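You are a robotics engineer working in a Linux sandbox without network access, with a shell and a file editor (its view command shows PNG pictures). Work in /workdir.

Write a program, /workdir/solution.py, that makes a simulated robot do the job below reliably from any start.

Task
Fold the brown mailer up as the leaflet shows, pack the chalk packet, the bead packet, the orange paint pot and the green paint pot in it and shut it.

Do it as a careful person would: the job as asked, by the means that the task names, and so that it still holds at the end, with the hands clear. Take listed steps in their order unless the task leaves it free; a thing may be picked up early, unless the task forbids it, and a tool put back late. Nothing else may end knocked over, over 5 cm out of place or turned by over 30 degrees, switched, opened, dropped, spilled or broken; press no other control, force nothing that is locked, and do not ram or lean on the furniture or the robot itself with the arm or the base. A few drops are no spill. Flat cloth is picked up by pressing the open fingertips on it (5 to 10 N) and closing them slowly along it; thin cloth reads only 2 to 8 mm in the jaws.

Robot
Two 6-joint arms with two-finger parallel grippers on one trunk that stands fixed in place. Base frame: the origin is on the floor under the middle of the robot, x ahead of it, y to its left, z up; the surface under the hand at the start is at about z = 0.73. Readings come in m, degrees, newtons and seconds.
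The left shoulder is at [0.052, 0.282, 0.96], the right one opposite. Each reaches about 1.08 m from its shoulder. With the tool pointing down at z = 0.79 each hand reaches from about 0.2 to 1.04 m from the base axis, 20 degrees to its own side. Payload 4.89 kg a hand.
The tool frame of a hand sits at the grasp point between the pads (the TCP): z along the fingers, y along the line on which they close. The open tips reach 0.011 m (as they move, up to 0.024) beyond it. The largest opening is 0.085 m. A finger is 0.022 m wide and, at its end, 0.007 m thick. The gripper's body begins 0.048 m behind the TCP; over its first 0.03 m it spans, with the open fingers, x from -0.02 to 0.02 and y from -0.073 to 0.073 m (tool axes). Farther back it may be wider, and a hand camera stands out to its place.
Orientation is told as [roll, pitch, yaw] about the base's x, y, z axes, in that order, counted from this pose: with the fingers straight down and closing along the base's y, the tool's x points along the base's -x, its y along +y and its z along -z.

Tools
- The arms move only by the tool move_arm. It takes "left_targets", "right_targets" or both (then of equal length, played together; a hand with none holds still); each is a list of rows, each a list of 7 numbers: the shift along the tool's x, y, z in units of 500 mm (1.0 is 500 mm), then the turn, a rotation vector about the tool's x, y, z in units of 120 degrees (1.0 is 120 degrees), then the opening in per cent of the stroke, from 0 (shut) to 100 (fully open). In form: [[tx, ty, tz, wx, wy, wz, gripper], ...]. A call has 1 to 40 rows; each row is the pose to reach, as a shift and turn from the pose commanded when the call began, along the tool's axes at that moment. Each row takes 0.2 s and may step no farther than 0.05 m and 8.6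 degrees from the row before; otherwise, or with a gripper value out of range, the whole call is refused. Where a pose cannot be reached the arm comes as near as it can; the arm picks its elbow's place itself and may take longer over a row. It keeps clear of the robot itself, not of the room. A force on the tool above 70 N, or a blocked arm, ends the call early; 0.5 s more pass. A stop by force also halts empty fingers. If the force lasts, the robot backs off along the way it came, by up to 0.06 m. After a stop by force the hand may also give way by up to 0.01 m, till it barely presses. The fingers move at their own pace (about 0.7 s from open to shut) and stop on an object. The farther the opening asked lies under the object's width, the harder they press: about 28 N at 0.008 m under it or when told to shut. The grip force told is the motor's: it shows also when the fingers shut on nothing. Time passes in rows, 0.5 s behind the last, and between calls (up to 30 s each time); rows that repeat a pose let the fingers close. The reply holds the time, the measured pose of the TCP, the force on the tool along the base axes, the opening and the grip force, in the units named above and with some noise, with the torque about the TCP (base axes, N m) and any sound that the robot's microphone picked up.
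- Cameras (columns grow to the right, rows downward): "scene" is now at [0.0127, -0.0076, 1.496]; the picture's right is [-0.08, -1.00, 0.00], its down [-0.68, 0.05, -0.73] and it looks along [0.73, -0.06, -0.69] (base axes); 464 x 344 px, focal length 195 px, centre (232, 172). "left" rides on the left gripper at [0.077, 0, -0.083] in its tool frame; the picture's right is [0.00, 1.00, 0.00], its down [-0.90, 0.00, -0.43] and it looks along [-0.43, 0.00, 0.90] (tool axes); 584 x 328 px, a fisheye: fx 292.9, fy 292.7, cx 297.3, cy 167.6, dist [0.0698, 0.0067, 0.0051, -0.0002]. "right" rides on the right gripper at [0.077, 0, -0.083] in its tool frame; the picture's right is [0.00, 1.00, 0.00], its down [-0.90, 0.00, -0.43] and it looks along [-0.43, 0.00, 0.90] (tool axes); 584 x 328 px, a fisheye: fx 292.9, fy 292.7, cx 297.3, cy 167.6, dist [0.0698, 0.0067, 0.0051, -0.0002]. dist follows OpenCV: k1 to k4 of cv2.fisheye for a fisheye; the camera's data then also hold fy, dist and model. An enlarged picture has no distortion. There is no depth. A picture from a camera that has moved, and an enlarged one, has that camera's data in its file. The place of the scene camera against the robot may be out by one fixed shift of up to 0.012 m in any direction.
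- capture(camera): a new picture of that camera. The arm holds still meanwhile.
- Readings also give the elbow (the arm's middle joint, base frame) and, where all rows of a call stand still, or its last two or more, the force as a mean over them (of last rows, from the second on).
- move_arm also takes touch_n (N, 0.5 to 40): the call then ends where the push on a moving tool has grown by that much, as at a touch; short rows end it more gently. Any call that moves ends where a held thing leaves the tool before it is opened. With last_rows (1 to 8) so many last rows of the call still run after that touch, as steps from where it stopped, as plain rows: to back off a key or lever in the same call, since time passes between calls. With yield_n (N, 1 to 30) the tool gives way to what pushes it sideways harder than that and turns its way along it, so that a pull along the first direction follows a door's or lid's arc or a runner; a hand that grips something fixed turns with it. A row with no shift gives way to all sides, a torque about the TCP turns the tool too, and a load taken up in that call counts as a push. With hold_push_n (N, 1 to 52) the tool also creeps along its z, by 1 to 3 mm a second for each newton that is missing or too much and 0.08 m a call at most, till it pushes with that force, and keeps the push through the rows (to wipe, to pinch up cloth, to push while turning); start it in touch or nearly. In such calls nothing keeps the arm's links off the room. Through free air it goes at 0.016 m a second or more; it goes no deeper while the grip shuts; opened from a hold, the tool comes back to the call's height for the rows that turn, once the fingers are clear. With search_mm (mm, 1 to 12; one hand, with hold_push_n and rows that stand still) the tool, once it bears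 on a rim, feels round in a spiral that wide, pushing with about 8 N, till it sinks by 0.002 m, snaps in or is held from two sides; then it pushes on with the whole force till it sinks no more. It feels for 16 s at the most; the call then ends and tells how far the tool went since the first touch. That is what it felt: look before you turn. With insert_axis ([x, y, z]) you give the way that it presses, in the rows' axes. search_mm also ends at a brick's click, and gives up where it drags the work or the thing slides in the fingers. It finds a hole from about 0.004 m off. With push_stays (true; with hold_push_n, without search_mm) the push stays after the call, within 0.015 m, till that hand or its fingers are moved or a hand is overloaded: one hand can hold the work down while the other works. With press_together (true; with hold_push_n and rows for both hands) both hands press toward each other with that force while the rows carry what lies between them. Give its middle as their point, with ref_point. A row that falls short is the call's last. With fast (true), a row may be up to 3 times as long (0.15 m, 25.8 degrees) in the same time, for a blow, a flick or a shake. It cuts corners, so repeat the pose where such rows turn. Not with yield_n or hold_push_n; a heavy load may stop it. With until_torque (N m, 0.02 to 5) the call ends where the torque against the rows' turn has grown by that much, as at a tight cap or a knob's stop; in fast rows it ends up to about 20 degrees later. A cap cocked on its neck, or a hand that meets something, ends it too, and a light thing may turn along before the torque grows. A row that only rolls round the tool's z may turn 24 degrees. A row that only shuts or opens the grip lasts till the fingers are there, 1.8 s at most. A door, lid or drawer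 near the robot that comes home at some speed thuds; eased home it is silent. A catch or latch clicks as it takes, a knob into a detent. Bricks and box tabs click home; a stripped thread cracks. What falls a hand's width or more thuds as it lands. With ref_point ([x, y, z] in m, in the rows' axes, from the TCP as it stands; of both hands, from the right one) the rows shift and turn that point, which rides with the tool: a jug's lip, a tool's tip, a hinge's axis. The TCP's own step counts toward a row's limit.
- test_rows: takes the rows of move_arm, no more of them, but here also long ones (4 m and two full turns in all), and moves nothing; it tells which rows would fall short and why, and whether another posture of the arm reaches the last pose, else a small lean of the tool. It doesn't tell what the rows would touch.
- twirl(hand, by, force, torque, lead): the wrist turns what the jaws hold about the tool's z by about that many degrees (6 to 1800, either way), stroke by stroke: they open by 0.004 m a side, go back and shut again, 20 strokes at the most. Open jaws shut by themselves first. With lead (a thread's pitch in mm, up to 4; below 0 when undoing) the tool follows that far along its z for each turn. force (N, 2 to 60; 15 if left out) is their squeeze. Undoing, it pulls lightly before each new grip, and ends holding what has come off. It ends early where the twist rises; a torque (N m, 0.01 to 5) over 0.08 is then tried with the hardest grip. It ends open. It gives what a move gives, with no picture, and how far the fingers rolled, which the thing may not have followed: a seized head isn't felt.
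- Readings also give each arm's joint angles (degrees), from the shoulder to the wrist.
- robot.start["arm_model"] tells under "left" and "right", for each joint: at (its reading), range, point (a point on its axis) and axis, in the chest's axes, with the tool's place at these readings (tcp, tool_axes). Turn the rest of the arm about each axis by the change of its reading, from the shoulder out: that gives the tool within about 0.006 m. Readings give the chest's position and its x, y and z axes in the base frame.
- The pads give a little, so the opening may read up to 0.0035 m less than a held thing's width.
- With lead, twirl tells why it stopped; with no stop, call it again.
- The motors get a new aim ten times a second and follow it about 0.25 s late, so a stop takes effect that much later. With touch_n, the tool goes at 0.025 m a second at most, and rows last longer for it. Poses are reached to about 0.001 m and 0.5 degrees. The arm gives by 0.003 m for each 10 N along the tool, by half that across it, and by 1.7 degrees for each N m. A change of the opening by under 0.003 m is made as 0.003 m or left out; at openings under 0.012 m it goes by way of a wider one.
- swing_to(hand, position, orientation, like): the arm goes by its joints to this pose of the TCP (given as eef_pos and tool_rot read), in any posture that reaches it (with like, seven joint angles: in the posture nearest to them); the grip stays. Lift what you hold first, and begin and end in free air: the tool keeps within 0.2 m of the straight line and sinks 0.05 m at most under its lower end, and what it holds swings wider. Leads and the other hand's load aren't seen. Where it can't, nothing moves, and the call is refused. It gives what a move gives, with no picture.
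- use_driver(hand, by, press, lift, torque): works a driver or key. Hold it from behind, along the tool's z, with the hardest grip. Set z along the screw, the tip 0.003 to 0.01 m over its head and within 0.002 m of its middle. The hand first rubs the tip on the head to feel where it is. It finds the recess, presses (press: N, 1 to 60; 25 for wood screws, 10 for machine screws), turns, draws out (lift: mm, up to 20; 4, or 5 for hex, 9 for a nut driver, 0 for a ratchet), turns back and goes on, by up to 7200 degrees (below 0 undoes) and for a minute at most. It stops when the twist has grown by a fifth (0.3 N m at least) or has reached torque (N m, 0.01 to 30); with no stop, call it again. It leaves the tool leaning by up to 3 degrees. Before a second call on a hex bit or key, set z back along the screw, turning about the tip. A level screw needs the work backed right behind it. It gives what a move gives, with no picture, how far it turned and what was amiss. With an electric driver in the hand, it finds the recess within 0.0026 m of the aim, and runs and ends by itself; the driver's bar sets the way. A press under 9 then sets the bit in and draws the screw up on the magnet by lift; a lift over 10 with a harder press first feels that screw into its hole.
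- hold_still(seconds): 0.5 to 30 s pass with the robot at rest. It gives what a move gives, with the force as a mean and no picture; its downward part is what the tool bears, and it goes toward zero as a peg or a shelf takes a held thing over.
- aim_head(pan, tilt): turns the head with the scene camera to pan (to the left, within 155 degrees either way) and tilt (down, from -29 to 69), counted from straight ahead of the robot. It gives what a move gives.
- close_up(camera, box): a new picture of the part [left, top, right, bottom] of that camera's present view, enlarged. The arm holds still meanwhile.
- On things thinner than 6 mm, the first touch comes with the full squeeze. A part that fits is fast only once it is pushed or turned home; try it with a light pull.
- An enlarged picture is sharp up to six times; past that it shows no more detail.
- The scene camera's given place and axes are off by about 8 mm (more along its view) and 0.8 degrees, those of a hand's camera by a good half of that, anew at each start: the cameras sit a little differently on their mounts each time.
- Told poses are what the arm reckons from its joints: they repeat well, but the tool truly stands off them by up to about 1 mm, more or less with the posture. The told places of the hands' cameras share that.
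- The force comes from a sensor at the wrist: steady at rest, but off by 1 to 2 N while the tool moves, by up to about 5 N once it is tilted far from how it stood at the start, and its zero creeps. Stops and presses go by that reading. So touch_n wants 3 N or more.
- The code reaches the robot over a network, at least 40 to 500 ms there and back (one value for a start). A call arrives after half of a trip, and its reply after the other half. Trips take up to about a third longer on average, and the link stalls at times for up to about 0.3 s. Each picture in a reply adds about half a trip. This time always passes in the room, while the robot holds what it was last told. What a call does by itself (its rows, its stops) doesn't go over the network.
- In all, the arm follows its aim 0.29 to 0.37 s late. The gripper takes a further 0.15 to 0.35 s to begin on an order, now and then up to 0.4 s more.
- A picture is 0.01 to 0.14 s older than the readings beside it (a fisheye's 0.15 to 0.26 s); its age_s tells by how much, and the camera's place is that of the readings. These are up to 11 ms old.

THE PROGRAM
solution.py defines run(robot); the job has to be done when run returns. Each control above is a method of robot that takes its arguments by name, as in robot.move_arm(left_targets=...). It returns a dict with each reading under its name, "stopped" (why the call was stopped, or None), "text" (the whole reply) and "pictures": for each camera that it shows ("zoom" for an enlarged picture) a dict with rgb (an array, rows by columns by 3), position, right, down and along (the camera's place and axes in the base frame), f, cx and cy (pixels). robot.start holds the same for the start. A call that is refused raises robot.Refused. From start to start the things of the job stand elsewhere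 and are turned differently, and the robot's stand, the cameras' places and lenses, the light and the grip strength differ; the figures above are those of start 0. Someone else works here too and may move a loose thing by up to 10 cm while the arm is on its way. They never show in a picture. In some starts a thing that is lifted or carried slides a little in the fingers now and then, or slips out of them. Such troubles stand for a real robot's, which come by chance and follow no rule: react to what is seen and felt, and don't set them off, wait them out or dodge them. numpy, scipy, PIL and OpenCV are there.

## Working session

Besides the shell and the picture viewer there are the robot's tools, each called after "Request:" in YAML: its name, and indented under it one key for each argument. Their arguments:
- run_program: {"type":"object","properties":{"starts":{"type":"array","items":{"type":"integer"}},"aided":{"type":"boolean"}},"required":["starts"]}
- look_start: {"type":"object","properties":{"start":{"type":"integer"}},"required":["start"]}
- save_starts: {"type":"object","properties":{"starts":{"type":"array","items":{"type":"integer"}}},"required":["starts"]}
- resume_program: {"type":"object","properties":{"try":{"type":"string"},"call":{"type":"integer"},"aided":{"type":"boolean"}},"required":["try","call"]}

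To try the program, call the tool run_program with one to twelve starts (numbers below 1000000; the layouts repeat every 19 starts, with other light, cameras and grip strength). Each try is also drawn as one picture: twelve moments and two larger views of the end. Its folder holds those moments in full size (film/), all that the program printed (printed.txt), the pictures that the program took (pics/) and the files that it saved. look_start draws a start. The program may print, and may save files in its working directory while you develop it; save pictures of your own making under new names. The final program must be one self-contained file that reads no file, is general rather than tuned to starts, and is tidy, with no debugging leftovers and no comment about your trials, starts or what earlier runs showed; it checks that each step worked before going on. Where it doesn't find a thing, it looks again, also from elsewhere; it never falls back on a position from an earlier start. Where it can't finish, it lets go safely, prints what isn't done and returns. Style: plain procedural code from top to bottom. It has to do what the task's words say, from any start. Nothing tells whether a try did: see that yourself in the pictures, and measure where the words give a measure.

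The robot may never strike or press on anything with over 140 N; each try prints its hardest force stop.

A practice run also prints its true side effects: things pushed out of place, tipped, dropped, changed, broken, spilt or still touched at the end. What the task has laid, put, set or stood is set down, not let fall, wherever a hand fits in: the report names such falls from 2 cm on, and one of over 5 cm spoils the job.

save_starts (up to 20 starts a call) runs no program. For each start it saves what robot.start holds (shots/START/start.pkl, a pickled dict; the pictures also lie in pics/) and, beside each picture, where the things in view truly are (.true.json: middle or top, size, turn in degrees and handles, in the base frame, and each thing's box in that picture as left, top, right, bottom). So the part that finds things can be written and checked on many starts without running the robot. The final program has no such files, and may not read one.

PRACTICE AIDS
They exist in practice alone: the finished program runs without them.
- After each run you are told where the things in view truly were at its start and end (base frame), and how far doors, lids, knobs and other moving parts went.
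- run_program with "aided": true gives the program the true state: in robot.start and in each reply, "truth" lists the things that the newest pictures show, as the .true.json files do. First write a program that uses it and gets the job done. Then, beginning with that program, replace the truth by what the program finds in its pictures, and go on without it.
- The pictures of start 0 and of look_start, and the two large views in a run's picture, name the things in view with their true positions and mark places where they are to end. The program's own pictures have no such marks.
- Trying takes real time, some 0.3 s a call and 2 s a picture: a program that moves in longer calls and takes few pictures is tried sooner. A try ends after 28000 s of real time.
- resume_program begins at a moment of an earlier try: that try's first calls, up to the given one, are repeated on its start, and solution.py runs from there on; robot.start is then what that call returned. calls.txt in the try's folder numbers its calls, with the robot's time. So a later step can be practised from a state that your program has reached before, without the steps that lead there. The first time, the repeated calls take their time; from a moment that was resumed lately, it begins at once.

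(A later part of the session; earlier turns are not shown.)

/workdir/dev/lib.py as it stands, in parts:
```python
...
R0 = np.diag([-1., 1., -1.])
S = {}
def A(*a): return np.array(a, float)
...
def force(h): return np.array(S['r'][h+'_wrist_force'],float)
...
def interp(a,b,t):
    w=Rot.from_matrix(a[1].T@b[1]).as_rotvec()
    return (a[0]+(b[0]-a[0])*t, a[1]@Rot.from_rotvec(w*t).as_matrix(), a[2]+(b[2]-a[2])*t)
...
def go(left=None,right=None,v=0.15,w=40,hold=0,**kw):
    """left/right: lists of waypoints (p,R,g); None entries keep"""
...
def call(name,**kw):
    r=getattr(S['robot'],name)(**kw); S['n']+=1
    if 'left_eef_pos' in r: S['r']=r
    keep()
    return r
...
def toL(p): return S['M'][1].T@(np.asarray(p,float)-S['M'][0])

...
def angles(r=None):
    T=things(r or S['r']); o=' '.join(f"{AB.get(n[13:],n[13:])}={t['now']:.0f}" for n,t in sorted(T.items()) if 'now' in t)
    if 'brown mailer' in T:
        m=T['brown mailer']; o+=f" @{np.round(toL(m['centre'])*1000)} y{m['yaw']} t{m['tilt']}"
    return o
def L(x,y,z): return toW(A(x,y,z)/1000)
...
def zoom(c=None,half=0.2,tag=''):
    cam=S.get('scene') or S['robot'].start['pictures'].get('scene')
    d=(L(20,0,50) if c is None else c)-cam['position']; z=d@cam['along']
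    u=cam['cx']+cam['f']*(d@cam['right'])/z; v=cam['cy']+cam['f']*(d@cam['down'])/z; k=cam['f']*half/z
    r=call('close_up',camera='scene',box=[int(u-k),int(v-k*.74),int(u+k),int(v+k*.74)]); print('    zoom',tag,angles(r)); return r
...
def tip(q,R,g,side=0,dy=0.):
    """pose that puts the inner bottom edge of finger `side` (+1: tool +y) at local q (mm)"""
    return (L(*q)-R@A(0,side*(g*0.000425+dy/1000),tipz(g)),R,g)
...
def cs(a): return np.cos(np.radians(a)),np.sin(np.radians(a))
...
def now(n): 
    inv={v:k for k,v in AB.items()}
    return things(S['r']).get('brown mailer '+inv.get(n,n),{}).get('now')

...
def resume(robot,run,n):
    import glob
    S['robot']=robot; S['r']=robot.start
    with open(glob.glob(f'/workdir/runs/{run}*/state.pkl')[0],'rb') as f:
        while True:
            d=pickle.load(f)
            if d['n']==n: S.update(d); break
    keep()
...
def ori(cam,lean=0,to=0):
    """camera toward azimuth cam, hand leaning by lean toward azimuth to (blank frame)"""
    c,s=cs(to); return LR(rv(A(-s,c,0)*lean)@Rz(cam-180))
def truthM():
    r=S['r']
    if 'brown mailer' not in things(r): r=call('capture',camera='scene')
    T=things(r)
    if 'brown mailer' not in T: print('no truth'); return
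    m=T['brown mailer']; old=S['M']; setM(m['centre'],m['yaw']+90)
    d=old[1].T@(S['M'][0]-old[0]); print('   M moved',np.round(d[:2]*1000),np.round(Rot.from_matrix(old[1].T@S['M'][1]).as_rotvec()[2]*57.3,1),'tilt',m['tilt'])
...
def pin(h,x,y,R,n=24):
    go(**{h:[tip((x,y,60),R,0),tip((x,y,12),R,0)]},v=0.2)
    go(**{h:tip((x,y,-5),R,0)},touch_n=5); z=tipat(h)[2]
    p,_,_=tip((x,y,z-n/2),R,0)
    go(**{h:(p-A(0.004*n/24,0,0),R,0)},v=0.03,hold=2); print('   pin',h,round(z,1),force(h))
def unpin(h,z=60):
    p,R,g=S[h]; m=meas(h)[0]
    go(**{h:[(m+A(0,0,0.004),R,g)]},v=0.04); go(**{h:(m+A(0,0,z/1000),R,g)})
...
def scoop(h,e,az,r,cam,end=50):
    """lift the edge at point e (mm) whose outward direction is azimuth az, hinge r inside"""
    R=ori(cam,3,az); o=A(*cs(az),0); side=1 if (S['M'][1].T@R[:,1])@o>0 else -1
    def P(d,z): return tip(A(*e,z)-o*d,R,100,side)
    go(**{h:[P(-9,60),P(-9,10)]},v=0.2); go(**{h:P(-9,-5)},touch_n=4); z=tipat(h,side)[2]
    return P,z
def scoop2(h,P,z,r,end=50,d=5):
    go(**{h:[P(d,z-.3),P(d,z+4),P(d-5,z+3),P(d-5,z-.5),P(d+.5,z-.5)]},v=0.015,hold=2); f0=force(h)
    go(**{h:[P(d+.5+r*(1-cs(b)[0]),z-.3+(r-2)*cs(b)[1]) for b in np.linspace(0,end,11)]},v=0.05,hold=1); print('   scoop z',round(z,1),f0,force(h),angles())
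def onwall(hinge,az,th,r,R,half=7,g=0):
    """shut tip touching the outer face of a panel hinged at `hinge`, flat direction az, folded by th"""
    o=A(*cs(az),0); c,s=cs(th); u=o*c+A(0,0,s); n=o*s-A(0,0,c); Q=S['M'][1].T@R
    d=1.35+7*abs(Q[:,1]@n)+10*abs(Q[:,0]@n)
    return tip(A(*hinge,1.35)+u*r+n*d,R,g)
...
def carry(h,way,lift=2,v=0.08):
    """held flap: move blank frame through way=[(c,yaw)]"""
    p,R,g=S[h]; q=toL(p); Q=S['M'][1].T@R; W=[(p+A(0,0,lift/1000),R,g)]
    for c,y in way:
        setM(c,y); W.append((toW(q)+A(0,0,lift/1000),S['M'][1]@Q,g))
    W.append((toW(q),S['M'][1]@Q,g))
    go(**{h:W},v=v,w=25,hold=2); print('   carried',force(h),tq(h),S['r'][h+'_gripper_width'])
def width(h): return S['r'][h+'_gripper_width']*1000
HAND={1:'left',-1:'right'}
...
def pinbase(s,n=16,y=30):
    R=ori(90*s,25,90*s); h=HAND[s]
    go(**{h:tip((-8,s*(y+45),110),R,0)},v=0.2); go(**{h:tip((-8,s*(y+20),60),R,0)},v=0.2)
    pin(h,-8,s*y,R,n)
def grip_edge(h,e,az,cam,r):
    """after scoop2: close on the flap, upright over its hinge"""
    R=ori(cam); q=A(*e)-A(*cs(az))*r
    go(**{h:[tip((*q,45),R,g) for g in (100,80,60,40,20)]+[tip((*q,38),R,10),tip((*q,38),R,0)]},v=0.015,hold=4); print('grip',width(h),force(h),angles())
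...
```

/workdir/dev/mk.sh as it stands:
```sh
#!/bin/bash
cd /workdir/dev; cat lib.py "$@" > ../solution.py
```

View /tmp/a.png

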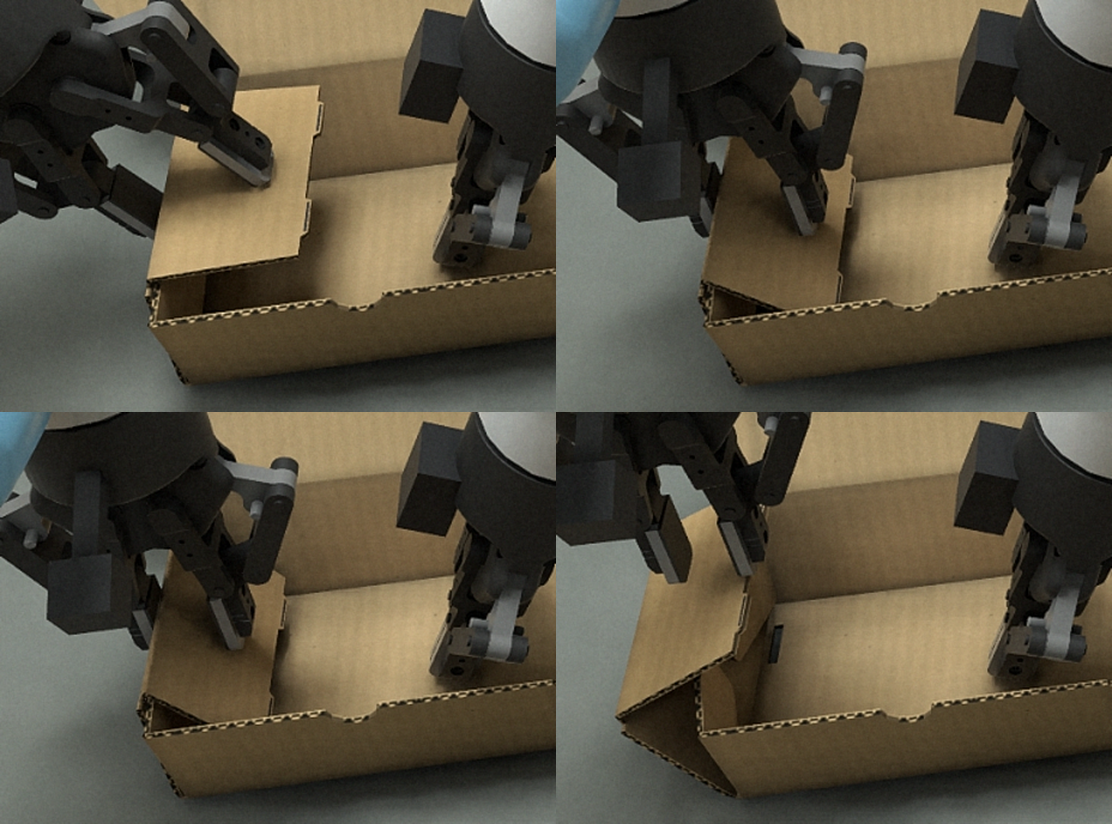

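```bash
cd /workdir/dev
cat >> lib.py <<'E'
def lid_up(x0=0):
    R=ori(90); x=236
    grip_edge('left',(297.5,0),0,90,62); assert width('left')>1.5
    def arc(b): c,s=cs(b); return tip((59+174.5*c,0,38+174.5*s),R,0)
    go(left=[arc(b) for b in range(10,106,5)],v=0.1,hold=5); print(angles())
    go(left=[arc(b) for b in (90,80,70,60,55)],v=0.1); p,_,_=S['left']; q=toL(p)*1000
    go(left=[(p,R,70)],hold=2); go(left=[(L(q[0]+20,0,q[2]+60),R,70),(L(260,0,q[2]+60),R,0)],v=0.15); print('free',angles(),S['n'])
def ear(s,e,bmax=135,hold=5,z=13,r=42):
    h=HAND[s]; hx=e*59
    def on(b,r=r,off=0):
        if e>0: az=90+np.interp(b,[0,60,135],[-10,0,40]); R=ori(s*az,40,s*az)
        else: az=180-max(b,0); R=ori(s*az,14,s*az)
        Q=S['M'][1].T@R
        c,sn=cs(b); u=A(-e*sn,s*c,0); n=A(e*c,s*sn,0)
        d=1.35+7*abs(Q[:,1]@n)+10*abs(Q[:,0]@n)+off
        return tip(A(hx,s*87,z if e>0 else z-4)+u*r+n*d,R,0)
    if e>0: go(**{h:[on(0,130,55),on(0,r-5,55)]},v=0.15)
    else: W=on(0,r-5,55); go(**{h:[(W[0]+A(0,0,0.08),W[1],0),W]},v=0.15)
    go(**{h:[on(b) for b in np.linspace(0,bmax,10)]},v=0.06,hold=int(hold*5)); print('  ear',s,e,force(h),angles())
    W=on(70,r,25)
    go(**{h:[on(b) for b in np.linspace(bmax,70,6)]+[W,on(70,r+10,70) if e>0 else (W[0]+A(0,0,0.08),W[1],0)]},v=0.1,hold=1); print('   free',angles(),S['n'])
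E
cat > e5.py <<'E'
def run(robot):
    resume(robot,'019',32); truthM()
    R=ori(90,25,180); go(right=tip((-110,35,110),R,0))
    unpin('left')
    go(left=[tip((150,0,100),ori(45,20,0),0),tip((300,0,60),ori(90,3,0),100)],right=[tip((-110,0,110),ori(135,20,180),0),tip((-35,0,100),ori(180,15,180),0)],v=0.2)
    P,z=scoop('left',(297.5,0),0,60,90)
    go(right=tip((-22,0,60),ori(180,15,180),0)); pin('right',-10,0,ori(180,15,180))
    scoop2('left',P,z,60,50,d=4)
    lid_up()
    R=ori(0,50,0)
    go(left=[tip((270,0,120),ori(45,25,0),0),tip((240,0,42),R,0),tip((115,0,38),R,0)],v=0.2)
    R=ori(0,40,0)
    def on(b): return onwall((58,0),0,b,52,R)
    go(left=[on(b) for b in np.linspace(50,140,10)],v=0.06,hold=2); print(angles(),force('left'),force('right'),S['n'])
    unpin('right',10); go(right=[tip((-25,0,70),ori(180,25,180),0),tip((-45,0,80),ori(180,35,180),0)],v=0.08); print(angles(),force('left'))
    for a in (150,160,170,178):
        go(left=[on(a-5),on(a)],v=0.04,hold=3); print(a,angles(),force('left'),S['n'])
        if now('B')>157: break
    zoom(L(0,0,60),0.25)
    call('hold_still',seconds=10)
    go(left=[on(b) for b in np.linspace(a,75,8)]+[tip((200,0,50),R,0),tip((270,0,60),R,0)],v=0.06,hold=3); print('   free',angles(),S['n'])
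    truthM()
    go(left=[tip((300,0,230),ori(45,20,0),0),(A(0.55,0.5,1.0),R0,0)],right=[tip((-70,-35,100),ori(135,20,180),30),tip((-63,-35,100),ori(90),50)],v=0.25)
    R=ori(90)
    go(right=[tip((-59,-35,38),R,50),tip((-59,-35,38),R,0)],hold=5); print(width('right'),angles())
    carry('right',[((0.68,0.21),45),((0.68,0.19),0)])
    R=ori(90)
    go(right=[tip((-59,-35,38),R,50)],hold=3); go(right=[tip((-59,-35,110),R,50)]); truthM(); print(angles(),S['n'])
    go(right=[tip((-59,-75,110),ori(180),0)],v=0.2)
    pinbase(-1)
    go(left=tip((60,280,120),ori(100,40,100),0),v=0.25)
    ear(1,1); go(left=tip((-60,200,100),ori(135,30,120),0))
    ear(1,-1); zoom(L(0,0,40),0.2)
E
./mk.sh e5.py
```

```text
(no output)
```

Request:
resume_program:
  try: "019_start17"
  call: 32
  aided: true

```text
start 17: the program ran to its end; ended at 260 s after 51 calls; force stops 0; side effects: kit is still touched; picture: runs/026_start17/film.png
truly, at the start (base frame, m): brown mailer middle [0.696, 0.162, 0.731], turned -93.0 degrees; chalk packet middle [0.723, -0.224, 0.744], turned 45.0 degrees; brown mailer inside top [0.7, 0.162, 0.733], turned -93.0 degrees; bead packet middle [0.774, -0.173, 0.745], turned 45.0 degrees; orange paint pot middle [0.799, -0.299, 0.746], turned 45.0 degrees; green paint pot middle [0.85, -0.249, 0.746], turned 45.0 degrees; brown mailer front wall middle [0.605, 0.167, 0.731], turned to 0.0 degrees (shut 90.0, open 0.0); brown mailer left front ear middle [0.613, 0.281, 0.731], turned to -0.0 degrees (shut 90.0, open 0.0); brown mailer right front ear middle [0.599, 0.054, 0.731], turned to -0.0 degrees (shut 90.0, open 0.0); brown mailer left outer wall middle [0.704, 0.285, 0.731], turned to -0.0 degrees (shut 90.0,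 open 0.0); brown mailer left wall top middle [0.706, 0.321, 0.731], turned to 0.0 degrees (shut 90.0, open 0.0); brown mailer right outer wall middle [0.689, 0.039, 0.731], turned to -0.0 degrees (shut 90.0, open 0.0); brown mailer left inner wall middle [0.708, 0.356, 0.731], turned to 0.0 degrees (shut 90.0, open 0.0); brown mailer back wall middle [0.788, 0.156, 0.731], turned to -0.0 degrees (shut 90.0, open 0.0); brown mailer right wall top middle [0.687, 0.003, 0.731], turned to 0.0 degrees (shut 90.0, open 0.0); brown mailer left back ear middle [0.793, 0.27, 0.731], turned to 0.0 degrees (shut 90.0, open 0.0)
truly, at the end (base frame, m): brown mailer middle [0.679, 0.189, 0.731], turned -90.0 degrees; brown mailer inside top [0.683, 0.189, 0.733], turned -90.0 degrees; brown mailer front wall middle [0.617, 0.189, 0.764], turned to 85.0 degrees (shut 90.0, open 0.0); brown mailer back wall middle [0.738, 0.189, 0.764], turned to 89.5 degrees (shut 90.0, open 0.0); brown mailer right outer wall middle [0.679, 0.065, 0.731], turned to 0.0 degrees (shut 90.0, open 0.0); brown mailer left front ear middle [0.643, 0.282, 0.765], turned to 78.3 degrees (shut 90.0, open 0.0); brown mailer right front ear middle [0.601, 0.081, 0.761], turned to -37.8 degrees (shut 90.0, open 0.0); brown mailer right back ear middle [0.754, 0.081, 0.763], turned to -37.5 degrees (shut 90.0, open 0.0); brown mailer left back ear middle [0.715, 0.289, 0.763], turned to 61.9 degrees (shut 90.0, open 0.0); brown mailer left wall top middle [0.679, 0.348, 0.732], turned to -0.1 degrees (shut 90.0, open 0.0); brown mailer left outer wall middle [0.679, 0.312, 0.732], turned to 0.4 degrees (shut 90.0, open 0.0); brown mailer left lid wing middle [0.761, 0.292, 0.85], turned to 0.1 degrees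 (shut 90.0, open 0.0); brown mailer right wall top middle [0.679, 0.03, 0.732], turned to -0.0 degrees (shut 90.0, open 0.0); brown mailer left inner wall middle [0.679, 0.384, 0.732], turned to -0.1 degrees (shut 90.0, open 0.0); brown mailer lid middle [0.76, 0.189, 0.85], turned to -21.9 degrees (shut 90.0, open 0.0); brown mailer right lid wing middle [0.76, 0.085, 0.85], turned to 0.0 degrees (shut 90.0, open 0.0)
truly, parts that move: brown mailer front wall turns from 90 (shut) to 0 (open) degrees: 0 at the start, 0 to 160.9 on the way, 85 at the end; brown mailer left front ear turns from 90 (shut) to 0 (open) degrees: -0 at the start, -76.8 to 134.3 on the way, 78.3 at the end; brown mailer right front ear turns from 90 (shut) to 0 (open) degrees: -0 at the start, -76.8 to -0 on the way, -37.8 at the end; brown mailer left outer wall turns from 90 (shut) to 0 (open) degrees: -0 at the start, -0 to 0.7 on the way, 0.4 at the end; brown mailer left wall top turns from 90 (shut) to 0 (open) degrees: 0 at the start, -0.1 to 0 on the way, -0.1 at the end; brown mailer right outer wall turns from 90 (shut) to 0 (open) degrees: -0 at the start, -0 to 0.2 on the way, 0 at the end; brown mailer left inner wall turns from 90 (shut) to 0 (open) degrees: 0 at the start, -0.1 to 0 on the way, -0.1 at the end; brown mailer back wall turns from 90 (shut) to 0 (open) degrees: -0 at the start, -0 to 159.7 on the way, 89.5 at the end
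   M moved [1. 0.] 0.0 tilt 0
   pin right 5.7 [ 4.8 -0.5 20. ]
   scoop z 0.0 [-0.4 11.1 -0.5] [1.  7.8 1.3] B=-0 F=91 lbe=0 lfe=-38 lw=0 LO=1 Lid=4 rfe=-38 rw=0 RO=0 tuck flap=42 @[-7.  1.  1.] y0.0 t0
grip 3.3 [ 0.  -2.3  0.1] B=-0 F=91 lbe=0 lfe=-38 lw=0 LO=1 Lid=0 rfe=-38 rw=0 RO=0 tuck flap=88 @[-7.  1.  1.] y0.0 t0
B=93 F=91 lbe=0 lfe=-38 lw=0 LO=1 Lid=14 rbe=0 rfe=-38 RO=0 tuck flap=-18 @[-6.  1.  1.] y0.0 t0
free B=41 F=91 lbe=0 lfe=-38 LO=1 LT=-0 rbe=0 rfe=-38 RO=0 RT=-0 tuck flap=9 @[-6.  1.  1.] y0.0 t0 49
B=131 F=91 lbe=0 lfe=-38 lw=0 LO=0 Lid=-43 rbe=0 rfe=-38 rw=0 RO=0 @[-6.  1.  1.] y0.0 t0 [-0.6  6.2  6.1] [-0.3 -6.1 20.7] 51
B=134 F=91 lbe=-0 lfe=-38 lw=0 Lid=-21 rbe=-0 rfe=-38 rw=0 RO=0 tuck flap=4 @[-7.  1.  1.] y0.0 t0 [0.1 2.3 2.2]
150 B=138 F=91 lbe=-4 lfe=-38 lw=0 Lid=-26 rbe=-4 rfe=-38 rw=0 RO=0 tuck flap=1 @[-9. -0.  1.] y0.0 t0 [1.1 2.4 6.4] 55
160 B=141 F=91 lbe=-9 lfe=-38 lw=0 Lid=-30 rbe=-9 rfe=-38 rw=0 RO=0 tuck flap=-2 @[-10.  -0.   1.] y0.0 t0 [-1.   5.8 16.7] 56
170 B=145 F=91 lbe=-18 lfe=-38 lw=0 Lid=-34 rbe=-18 rfe=-38 rw=0 RO=0 tuck flap=-6 @[-10.  -0.   1.] y0.0 t0 [-4.6  6.4 28.8] 57
178 B=149 F=91 lbe=-28 lfe=-38 lw=0 Lid=-37 rbe=-28 rfe=-38 rw=0 RO=0 tuck flap=-9 @[-10.  -0.   1.] y0.0 t0 [-7.4  7.3 38.6] 58
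    zoom  B=150 F=91 lbe=-29 lfe=-38 lw=0 Lid=-37 rbe=-29 rfe=-38 rw=0 RO=0 tuck flap=-9 @[-10.  -0.   1.] y0.0 t0
   free B=139 F=91 lbe=-38 lfe=-38 lw=0 LO=0 Lid=-20 rbe=-38 rfe=-38 rw=0 tuck flap=4 @[ 7. -2.  1.] y0.0 t0 61
   M moved [ 7. -2.] 0.0 tilt 0
2.9 B=92 F=90 lfe=-38 LO=0 Lid=-21 rbe=-38 rfe=-38 RI=0 rw=0 RO=0 RT=0 @[ 0. -1.  2.] y0.0 t0
   carried [-0.6 -0.6  0.5] [ 0.2  -0.05  0.01] 0.0029
   M moved [-1. -1.] 0.0 tilt 0
B=90 F=90 lfe=-38 lw=0 Lid=-21 rbe=-38 rfe=-38 rw=0 RO=0 RT=0 tuck flap=4 @[0. 0. 1.] y-90.0 t0 66
   pin right 7.6 [ 0.5 -3.1 13.7]
  ear 1 1 [-0.7  1.4 -1.6] B=87 F=88 lbe=133 lfe=-38 LI=-0 lw=0 LO=0 LT=-0 rbe=-38 rfe=-38 RO=0 @[0. 0. 1.] y-90.0 t0
   free B=87 F=88 lbe=77 LI=-0 lw=0 LO=0 LT=-0 rbe=-38 rfe=-38 RO=0 RT=0 @[0. 0. 1.] y-90.0 t0 77
  ear 1 -1 [ 0.9  0.5 -0.1] B=89 F=85 lbe=77 lfe=134 LI=-0 LO=0 LT=-0 rbe=-38 rfe=-38 RO=0 RT=0 @[0. 0. 1.] y-90.0 t0
   free B=90 F=85 lbe=62 lfe=78 lw=0 LO=0 LT=-0 rbe=-38 rfe=-38 RO=0 RT=-0 @[0. 0. 1.] y-90.0 t0 82
    zoom  B=90 F=85 lbe=62 lfe=78 lw=0 LO=0 LT=-0 rbe=-38 rfe=-38 RO=0 RT=-0 @[0. 0. 1.] y-90.0 t0
```

```bash
cd /workdir; head -14 runs/026*/printed.txt | cut -c1-200
```

```text
   M moved [1. 0.] 0.0 tilt 0
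   pin right 5.7 [ 4.8 -0.5 20. ]
   scoop z 0.0 [-0.4 11.1 -0.5] [1.  7.8 1.3] B=-0 F=91 lbe=0 lfe=-38 lw=0 LO=1 Lid=4 rfe=-38 rw=0 RO=0 tuck flap=42 @[-7.  1.  1.] y0.0 t0
grip 3.3 [ 0.  -2.3  0.1] B=-0 F=91 lbe=0 lfe=-38 lw=0 LO=1 Lid=0 rfe=-38 rw=0 RO=0 tuck flap=88 @[-7.  1.  1.] y0.0 t0
B=93 F=91 lbe=0 lfe=-38 lw=0 LO=1 Lid=14 rbe=0 rfe=-38 RO=0 tuck flap=-18 @[-6.  1.  1.] y0.0 t0
free B=41 F=91 lbe=0 lfe=-38 LO=1 LT=-0 rbe=0 rfe=-38 RO=0 RT=-0 tuck flap=9 @[-6.  1.  1.] y0.0 t0 49
B=131 F=91 lbe=0 lfe=-38 lw=0 LO=0 Lid=-43 rbe=0 rfe=-38 rw=0 RO=0 @[-6.  1.  1.] y0.0 t0 [-0.6  6.2  6.1] [-0.3 -6.1 20.7] 51
B=134 F=91 lbe=-0 lfe=-38 lw=0 Lid=-21 rbe=-0 rfe=-38 rw=0 RO=0 tuck flap=4 @[-7.  1.  1.] y0.0 t0 [0.1 2.3 2.2]
150 B=138 F=91 lbe=-4 lfe=-38 lw=0 Lid=-26 rbe=-4 rfe=-38 rw=0 RO=0 tuck flap=1 @[-9. -0.  1.] y0.0 t0 [1.1 2.4 6.4] 55
160 B=141 F=91 lbe=-9 lfe=-38 lw=0 Lid=-30 rbe=-9 rfe=-38 rw=0 RO=0 tuck flap=-2 @[-10.  -0.   1.] y0.0 t0 [-1.   5.8 16.7] 56
170 B=145 F=91 lbe=-18 lfe=-38 lw=0 Lid=-34 rbe=-18 rfe=-38 rw=0 RO=0 tuck flap=-6 @[-10.  -0.   1.] y0.0 t0 [-4.6  6.4 28.8] 57
178 B=149 F=91 lbe=-28 lfe=-38 lw=0 Lid=-37 rbe=-28 rfe=-38 rw=0 RO=0 tuck flap=-9 @[-10.  -0.   1.] y0.0 t0 [-7.4  7.3 38.6] 58
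    zoom  B=150 F=91 lbe=-29 lfe=-38 lw=0 Lid=-37 rbe=-29 rfe=-38 rw=0 RO=0 tuck flap=-9 @[-10.  -0.   1.] y0.0 t0
   free B=139 F=91 lbe=-38 lfe=-38 lw=0 LO=0 Lid=-20 rbe=-38 rfe=-38 rw=0 tuck flap=4 @[ 7. -2.  1.] y0.0 t0 61
```

```bash
cd /workdir; ls; ls dev; cat dev/lib.py; cat dev/mk.sh
```

```text
dev
pics
runs
shots
solution.py
start0
chain.py
e1.py
e2.py
e3.py
e4.py
e5.py
lib.py
mk.sh
vis.py
import re, numpy as np, cv2, json, pickle, time
from scipy.spatial.transform import Rotation as Rot
np.set_printoptions(precision=4, suppress=True, linewidth=200)
R0 = np.diag([-1., 1., -1.])
S = {}
def A(*a): return np.array(a, float)
def unit(v): v=np.asarray(v,float); return v/np.linalg.norm(v)
def rv(v): return Rot.from_rotvec(np.radians(np.asarray(v,float))).as_matrix()
def Rx(a): return rv([a,0,0])
def Ry(a): return rv([0,a,0])
def Rz(a): return rv([0,0,a])
def rpy(r): return Rot.from_euler('xyz', r, degrees=True).as_matrix() @ R0
def to_rpy(R): return Rot.from_matrix(R @ R0).as_euler('xyz', degrees=True)
def meas(h, r=None):
    r = r or S['r']
    return np.array(r[h+'_eef_pos'],float), rpy(r[h+'_tool_rot'])
def force(h): return np.array(S['r'][h+'_wrist_force'],float)
def init(robot, grip=None):
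    S['robot']=robot; S['r']=robot.start; S['n']=0
    for h in ('left','right'):
        p,R=meas(h); S[h]=(p,R,min(100,robot.start[h+'_gripper_width']/0.085*100) if grip is None else grip[h])
def sync(h):
    p,R=meas(h); S[h]=(p,R,S[h][2])
def interp(a,b,t):
    w=Rot.from_matrix(a[1].T@b[1]).as_rotvec()
    return (a[0]+(b[0]-a[0])*t, a[1]@Rot.from_rotvec(w*t).as_matrix(), a[2]+(b[2]-a[2])*t)
def nsteps(a,b,v,w):
    return int(max(1,np.ceil(np.linalg.norm(b[0]-a[0])/(v*0.2)-1e-6),np.ceil(np.degrees(Rot.from_matrix(a[1].T@b[1]).magnitude())/(w*0.2)-1e-6)))
def go(left=None,right=None,v=0.15,w=40,hold=0,**kw):
    """left/right: lists of waypoints (p,R,g); None entries keep"""
    ways={h:(W if isinstance(W,list) else [W]) for h,W in (('left',left),('right',right)) if W is not None}
    n=max(len(W) for W in ways.values())
    cur={h:S[h] for h in ways}; rows={h:[] for h in ways}
    for i in range(n):
        nxt={}
        for h,W in ways.items():
            t=W[i] if i<len(W) else cur[h]
            nxt[h]=tuple(cur[h][k] if t[k] is None else t[k] for k in range(3))
        m=max(nsteps(cur[h],nxt[h],v,w) for h in ways)
        for h in ways: rows[h]+=[interp(cur[h],nxt[h],(k+1)/m) for k in range(m)]
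        cur=nxt
    for h in ways: rows[h]+=[rows[h][-1]]*hold
    return play(rows,**kw)
def play(rows,**kw):
    n=len(next(iter(rows.values())))
    for i in range(0,n,40):
        args={}; S0=dict(S)
        for h,W in rows.items():
            p0,Q,_=S[h]
            args[h+'_targets']=[[*(Q.T@(p-p0)/0.5).tolist(),*(np.degrees(Rot.from_matrix(Q.T@R).as_rotvec())/120).tolist(),float(np.clip(g,0,100))] for p,R,g in W[i:i+40]]
        r=S['robot'].move_arm(**args,**kw); S['r']=r; S['n']+=1
        for h,W in rows.items(): S[h]=W[i:i+40][-1]
        odd={k:v for k,v in r.items() if not k.startswith(('left_','right_','chest','head','truth','pictures','text','time','stopped')) and 'allow a turn' not in k and 'stops so far' not in k}
        if r['stopped'] and 'as much as was asked' not in r['stopped']: print('   !!STOP',r['stopped'])
        if odd:
            print('   !!',odd)
            if any('out of reach' in k for k in odd) and not S.get('lenient'): raise SystemError('short')
        for h in rows:
            if 'hold_push_n' in kw or any(k.startswith(h+' hand out') for k in odd): sync(h)
            elif r['stopped']:
                m=re.search(r'row (\d+)',r['stopped'])
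                if m and 'line' in r['stopped']:
                    k=int(m.group(1)); W=[S0[h]]+rows[h][i:i+40]; a,b=W[k-1],W[k]; d=b[0]-a[0]
                    t=float((meas(h)[0]-a[0])@d/max(d@d,1e-12)); S[h]=interp(a,b,min(t,1.))
                else: sync(h)
        keep()
        if r['stopped']: break
    return r
def call(name,**kw):
    r=getattr(S['robot'],name)(**kw); S['n']+=1
    if 'left_eef_pos' in r: S['r']=r
    keep()
    return r
def st(tag=''):
    r=S['r']; o=f"[{S['n']}] {tag} t={r['time']:.1f}"
    for h in ('left','right'):
        p,R=meas(h); q=toL(p) if 'M' in S else p
        o+=f" | {h[0].upper()} {np.round(q*1000,1)} e={np.round((p-S[h][0])*1000,1)} F={force(h)} w={r[h+'_gripper_width']*1000:.1f}"
    if r['stopped']: o+=' STOP '+str(r['stopped'])[:70]
    for k in r:
        if 'sound' in k and r[k]: o+=f' {k}={r[k]}'
    print(o)
def things(r): 
    t=r.get('truth') or []
    if isinstance(t,dict): t=t.get('things',t)
    return {x['name']:x for x in t}
def setM(c,yaw):
    S['M']=(A(c[0],c[1],0.73),Rz(yaw))
def toW(q): return S['M'][0]+S['M'][1]@np.asarray(q,float)
def toL(p): return S['M'][1].T@(np.asarray(p,float)-S['M'][0])

AB={'front wall':'F','back wall':'B','lid':'Lid','left front ear':'lfe','right front ear':'rfe','left back ear':'lbe','right back ear':'rbe','left outer wall':'LO','left wall top':'LT','left inner wall':'LI','right outer wall':'RO','right wall top':'RT','right inner wall':'RI','left lid wing':'lw','right lid wing':'rw'}
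def angles(r=None):
    T=things(r or S['r']); o=' '.join(f"{AB.get(n[13:],n[13:])}={t['now']:.0f}" for n,t in sorted(T.items()) if 'now' in t)
    if 'brown mailer' in T:
        m=T['brown mailer']; o+=f" @{np.round(toL(m['centre'])*1000)} y{m['yaw']} t{m['tilt']}"
    return o
def L(x,y,z): return toW(A(x,y,z)/1000)
def LR(R): return S['M'][1]@R@R0
def snap(cam='scene',tag=''):
    r=call('capture',camera=cam); print('    pic',cam,tag,angles(r)); return r
def zoom(c=None,half=0.2,tag=''):
    cam=S.get('scene') or S['robot'].start['pictures'].get('scene')
    d=(L(20,0,50) if c is None else c)-cam['position']; z=d@cam['along']
    u=cam['cx']+cam['f']*(d@cam['right'])/z; v=cam['cy']+cam['f']*(d@cam['down'])/z; k=cam['f']*half/z
    r=call('close_up',camera='scene',box=[int(u-k),int(v-k*.74),int(u+k),int(v+k*.74)]); print('    zoom',tag,angles(r)); return r
def tipz(g):
    return np.interp(g,[0,25,50,75,100],[24,23.8,21.8,17.6,11])/1000
def tip(q,R,g,side=0,dy=0.):
    """pose that puts the inner bottom edge of finger `side` (+1: tool +y) at local q (mm)"""
    return (L(*q)-R@A(0,side*(g*0.000425+dy/1000),tipz(g)),R,g)
def tipat(h,side=0):
    p,R=meas(h); g=S[h][2]
    return toL(p+R@A(0,side*g*0.000425,tipz(g)))*1000
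def ang(*names):
    T=things(S['r']); inv={v:k for k,v in AB.items()}
    return ' '.join(f"{n}={T.get('brown mailer '+inv.get(n,n),{}).get('now')}" for n in names)
def cs(a): return np.cos(np.radians(a)),np.sin(np.radians(a))
def tq(h): return np.array(S['r'][h+'_wrist_torque'],float)
def now(n): 
    inv={v:k for k,v in AB.items()}
    return things(S['r']).get('brown mailer '+inv.get(n,n),{}).get('now')

def keep():
    with open('state.pkl','ab') as f: pickle.dump({k:v for k,v in S.items() if k not in('robot','r')},f)
def resume(robot,run,n):
    import glob
    S['robot']=robot; S['r']=robot.start
    with open(glob.glob(f'/workdir/runs/{run}*/state.pkl')[0],'rb') as f:
        while True:
            d=pickle.load(f)
            if d['n']==n: S.update(d); break
    keep()
def begin(robot):
    init(robot); S['scene']={k:v for k,v in robot.start['pictures']['scene'].items() if k!='rgb'}
    m=things(robot.start)['brown mailer']; setM(m['centre'],m['yaw']+90)
def reM():
    T=things(S['r']); m=T['brown mailer']; setM(m['centre'],m['yaw']+90)

def ori(cam,lean=0,to=0):
    """camera toward azimuth cam, hand leaning by lean toward azimuth to (blank frame)"""
    c,s=cs(to); return LR(rv(A(-s,c,0)*lean)@Rz(cam-180))
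def truthM():
    r=S['r']
    if 'brown mailer' not in things(r): r=call('capture',camera='scene')
    T=things(r)
    if 'brown mailer' not in T: print('no truth'); return
    m=T['brown mailer']; old=S['M']; setM(m['centre'],m['yaw']+90)
    d=old[1].T@(S['M'][0]-old[0]); print('   M moved',np.round(d[:2]*1000),np.round(Rot.from_matrix(old[1].T@S['M'][1]).as_rotvec()[2]*57.3,1),'tilt',m['tilt'])
def up(h,z,g=None):
    p,R,g0=S[h]; return (A(p[0],p[1],max(p[2],0.73+z/1000)),R,g0 if g is None else g)
def park(h,g=None):
    s=1 if h=='left' else -1
    return [up(h,150,g),(A(0.55,s*0.45,0.98),R0,g)]
def pin(h,x,y,R,n=24):
    go(**{h:[tip((x,y,60),R,0),tip((x,y,12),R,0)]},v=0.2)
    go(**{h:tip((x,y,-5),R,0)},touch_n=5); z=tipat(h)[2]
    p,_,_=tip((x,y,z-n/2),R,0)
    go(**{h:(p-A(0.004*n/24,0,0),R,0)},v=0.03,hold=2); print('   pin',h,round(z,1),force(h))
def unpin(h,z=60):
    p,R,g=S[h]; m=meas(h)[0]
    go(**{h:[(m+A(0,0,0.004),R,g)]},v=0.04); go(**{h:(m+A(0,0,z/1000),R,g)})
def shift(h,c,yaw,cam=90,at=(0,90),via=None,n=6):
    R=ori(cam)
    go(**{h:[tip((*at,100),R,100),tip((*at,12),R,100)]},v=0.25,w=43)
    go(**{h:tip((*at,-5),R,100)},touch_n=4); z=tipat(h)[2]
    W=[tip((*at,z-n),R,100)]
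    for cc,yy in (via or [])+[(c,yaw)]:
        setM(cc,yy); W.append(tip((*at,z-n),ori(cam),100))
    go(**{h:W},v=0.08,w=30); print('   drag',z,force(h),tq(h))
    go(**{h:tip((*at,100),ori(cam),100)}); truthM()
def scoop(h,e,az,r,cam,end=50):
    """lift the edge at point e (mm) whose outward direction is azimuth az, hinge r inside"""
    R=ori(cam,3,az); o=A(*cs(az),0); side=1 if (S['M'][1].T@R[:,1])@o>0 else -1
    def P(d,z): return tip(A(*e,z)-o*d,R,100,side)
    go(**{h:[P(-9,60),P(-9,10)]},v=0.2); go(**{h:P(-9,-5)},touch_n=4); z=tipat(h,side)[2]
    return P,z
def scoop2(h,P,z,r,end=50,d=5):
    go(**{h:[P(d,z-.3),P(d,z+4),P(d-5,z+3),P(d-5,z-.5),P(d+.5,z-.5)]},v=0.015,hold=2); f0=force(h)
    go(**{h:[P(d+.5+r*(1-cs(b)[0]),z-.3+(r-2)*cs(b)[1]) for b in np.linspace(0,end,11)]},v=0.05,hold=1); print('   scoop z',round(z,1),f0,force(h),angles())
def onwall(hinge,az,th,r,R,half=7,g=0):
    """shut tip touching the outer face of a panel hinged at `hinge`, flat direction az, folded by th"""
    o=A(*cs(az),0); c,s=cs(th); u=o*c+A(0,0,s); n=o*s-A(0,0,c); Q=S['M'][1].T@R
    d=1.35+7*abs(Q[:,1]@n)+10*abs(Q[:,0]@n)
    return tip(A(*hinge,1.35)+u*r+n*d,R,g)
def yawM(): return np.degrees(np.arctan2(S['M'][1][1,0],S['M'][1][0,0]))
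def carry(h,way,lift=2,v=0.08):
    """held flap: move blank frame through way=[(c,yaw)]"""
    p,R,g=S[h]; q=toL(p); Q=S['M'][1].T@R; W=[(p+A(0,0,lift/1000),R,g)]
    for c,y in way:
        setM(c,y); W.append((toW(q)+A(0,0,lift/1000),S['M'][1]@Q,g))
    W.append((toW(q),S['M'][1]@Q,g))
    go(**{h:W},v=v,w=25,hold=2); print('   carried',force(h),tq(h),S['r'][h+'_gripper_width'])
def width(h): return S['r'][h+'_gripper_width']*1000
HAND={1:'left',-1:'right'}
def ear(s,e,bmax=135,hold=5,z=22,lean=7):
    """s side, e=-1 front/+1 back"""
    h=HAND[s]; hx=e*(59+z*np.tan(np.radians(lean)))
    def on(b,r=38,off=0):
        az=90+e*np.interp(b,[0,60,135],[-10,0,40]); R=ori(s*az,40,s*az); Q=S['M'][1].T@R
        c,sn=cs(b); u=A(-e*sn,s*c,0); n=A(e*c,s*sn,0)
        d=1.35+7*abs(Q[:,1]@n)+10*abs(Q[:,0]@n)+off
        return tip(A(hx,s*87,z)+u*r+n*d,R,0)
    go(**{h:[on(-5,120,15),on(-10,38,10)]},v=0.15)
    go(**{h:[on(b) for b in np.linspace(0,bmax,10)]},v=0.06,hold=int(hold*5)); print('  ear',s,e,force(h),angles())
    go(**{h:[on(b) for b in np.linspace(bmax,60,6)]+[on(60,60,40)]},v=0.1,hold=1); print('   free',angles(),S['n'])
    return on
def pinbase(s,n=16,y=30):
    R=ori(90*s,25,90*s); h=HAND[s]
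    go(**{h:tip((-8,s*(y+45),110),R,0)},v=0.2); go(**{h:tip((-8,s*(y+20),60),R,0)},v=0.2)
    pin(h,-8,s*y,R,n)
def grip_edge(h,e,az,cam,r):
    """after scoop2: close on the flap, upright over its hinge"""
    R=ori(cam); q=A(*e)-A(*cs(az))*r
    go(**{h:[tip((*q,45),R,g) for g in (100,80,60,40,20)]+[tip((*q,38),R,10),tip((*q,38),R,0)]},v=0.015,hold=4); print('grip',width(h),force(h),angles())
def side_up(s):
    h=HAND[s]; R=ori(180)
    go(**{h:tip((0,s*230,100),R,100)},v=0.2)
    P,z=scoop(h,(0,s*226),90*s,64,180)
    repin(HAND[-s])
    scoop2(h,P,z,64,50,d=4)
    grip_edge(h,(0,s*226),90*s,180,66)
    assert width(h)>1.5
    def arc(b): c,sn=cs(b); return tip((0,s*(90.5+69*c),38+69*sn+np.interp(b,[0,90],[0,0])),R,0)
    for b in (30,60,88):
        go(**{h:[arc(b-20),arc(b-10),arc(b)]},v=0.06,hold=2); print(b,angles(),force(h))
    go(**{h:[arc(b) for b in (80,70,60,55)]},v=0.08); p,_,_=S[h]; q=toL(p)*1000
    go(**{h:[(p,R,60)]},hold=2); go(**{h:[(L(0,q[1]+s*20,q[2]+60),R,60)]},v=0.15); print('free',angles(),S['n'])
def fork(s,y,z,lean,w):
    return tip((0,s*y,z),ori(180,lean,90*s),w/0.85,-s)
def repin(h,n=24):
    sync(h); p,R,g=S[h]; f=force(h)[2]
    go(**{h:(p-A(0.004*n/24,0,(n-f)/2100),R,g)},v=0.03,hold=2); print('   repin',f,force(h))
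def lid_up(x0=0):
    R=ori(90); x=236
    grip_edge('left',(297.5,0),0,90,62); assert width('left')>1.5
    def arc(b): c,s=cs(b); return tip((59+174.5*c,0,38+174.5*s),R,0)
    go(left=[arc(b) for b in range(10,106,5)],v=0.1,hold=5); print(angles())
    go(left=[arc(b) for b in (90,80,70,60,55)],v=0.1); p,_,_=S['left']; q=toL(p)*1000
    go(left=[(p,R,70)],hold=2); go(left=[(L(q[0]+20,0,q[2]+60),R,70),(L(260,0,q[2]+60),R,0)],v=0.15); print('free',angles(),S['n'])
def ear(s,e,bmax=135,hold=5,z=13,r=42):
    h=HAND[s]; hx=e*59
    def on(b,r=r,off=0):
        if e>0: az=90+np.interp(b,[0,60,135],[-10,0,40]); R=ori(s*az,40,s*az)
        else: az=180-max(b,0); R=ori(s*az,14,s*az)
        Q=S['M'][1].T@R
        c,sn=cs(b); u=A(-e*sn,s*c,0); n=A(e*c,s*sn,0)
        d=1.35+7*abs(Q[:,1]@n)+10*abs(Q[:,0]@n)+off
        return tip(A(hx,s*87,z if e>0 else z-4)+u*r+n*d,R,0)
    if e>0: go(**{h:[on(0,130,55),on(0,r-5,55)]},v=0.15)
    else: W=on(0,r-5,55); go(**{h:[(W[0]+A(0,0,0.08),W[1],0),W]},v=0.15)
    go(**{h:[on(b) for b in np.linspace(0,bmax,10)]},v=0.06,hold=int(hold*5)); print('  ear',s,e,force(h),angles())
    W=on(70,r,25)
    go(**{h:[on(b) for b in np.linspace(bmax,70,6)]+[W,on(70,r+10,70) if e>0 else (W[0]+A(0,0,0.08),W[1],0)]},v=0.1,hold=1); print('   free',angles(),S['n'])
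#!/bin/bash
cd /workdir/dev; cat lib.py "$@" > ../solution.py
```

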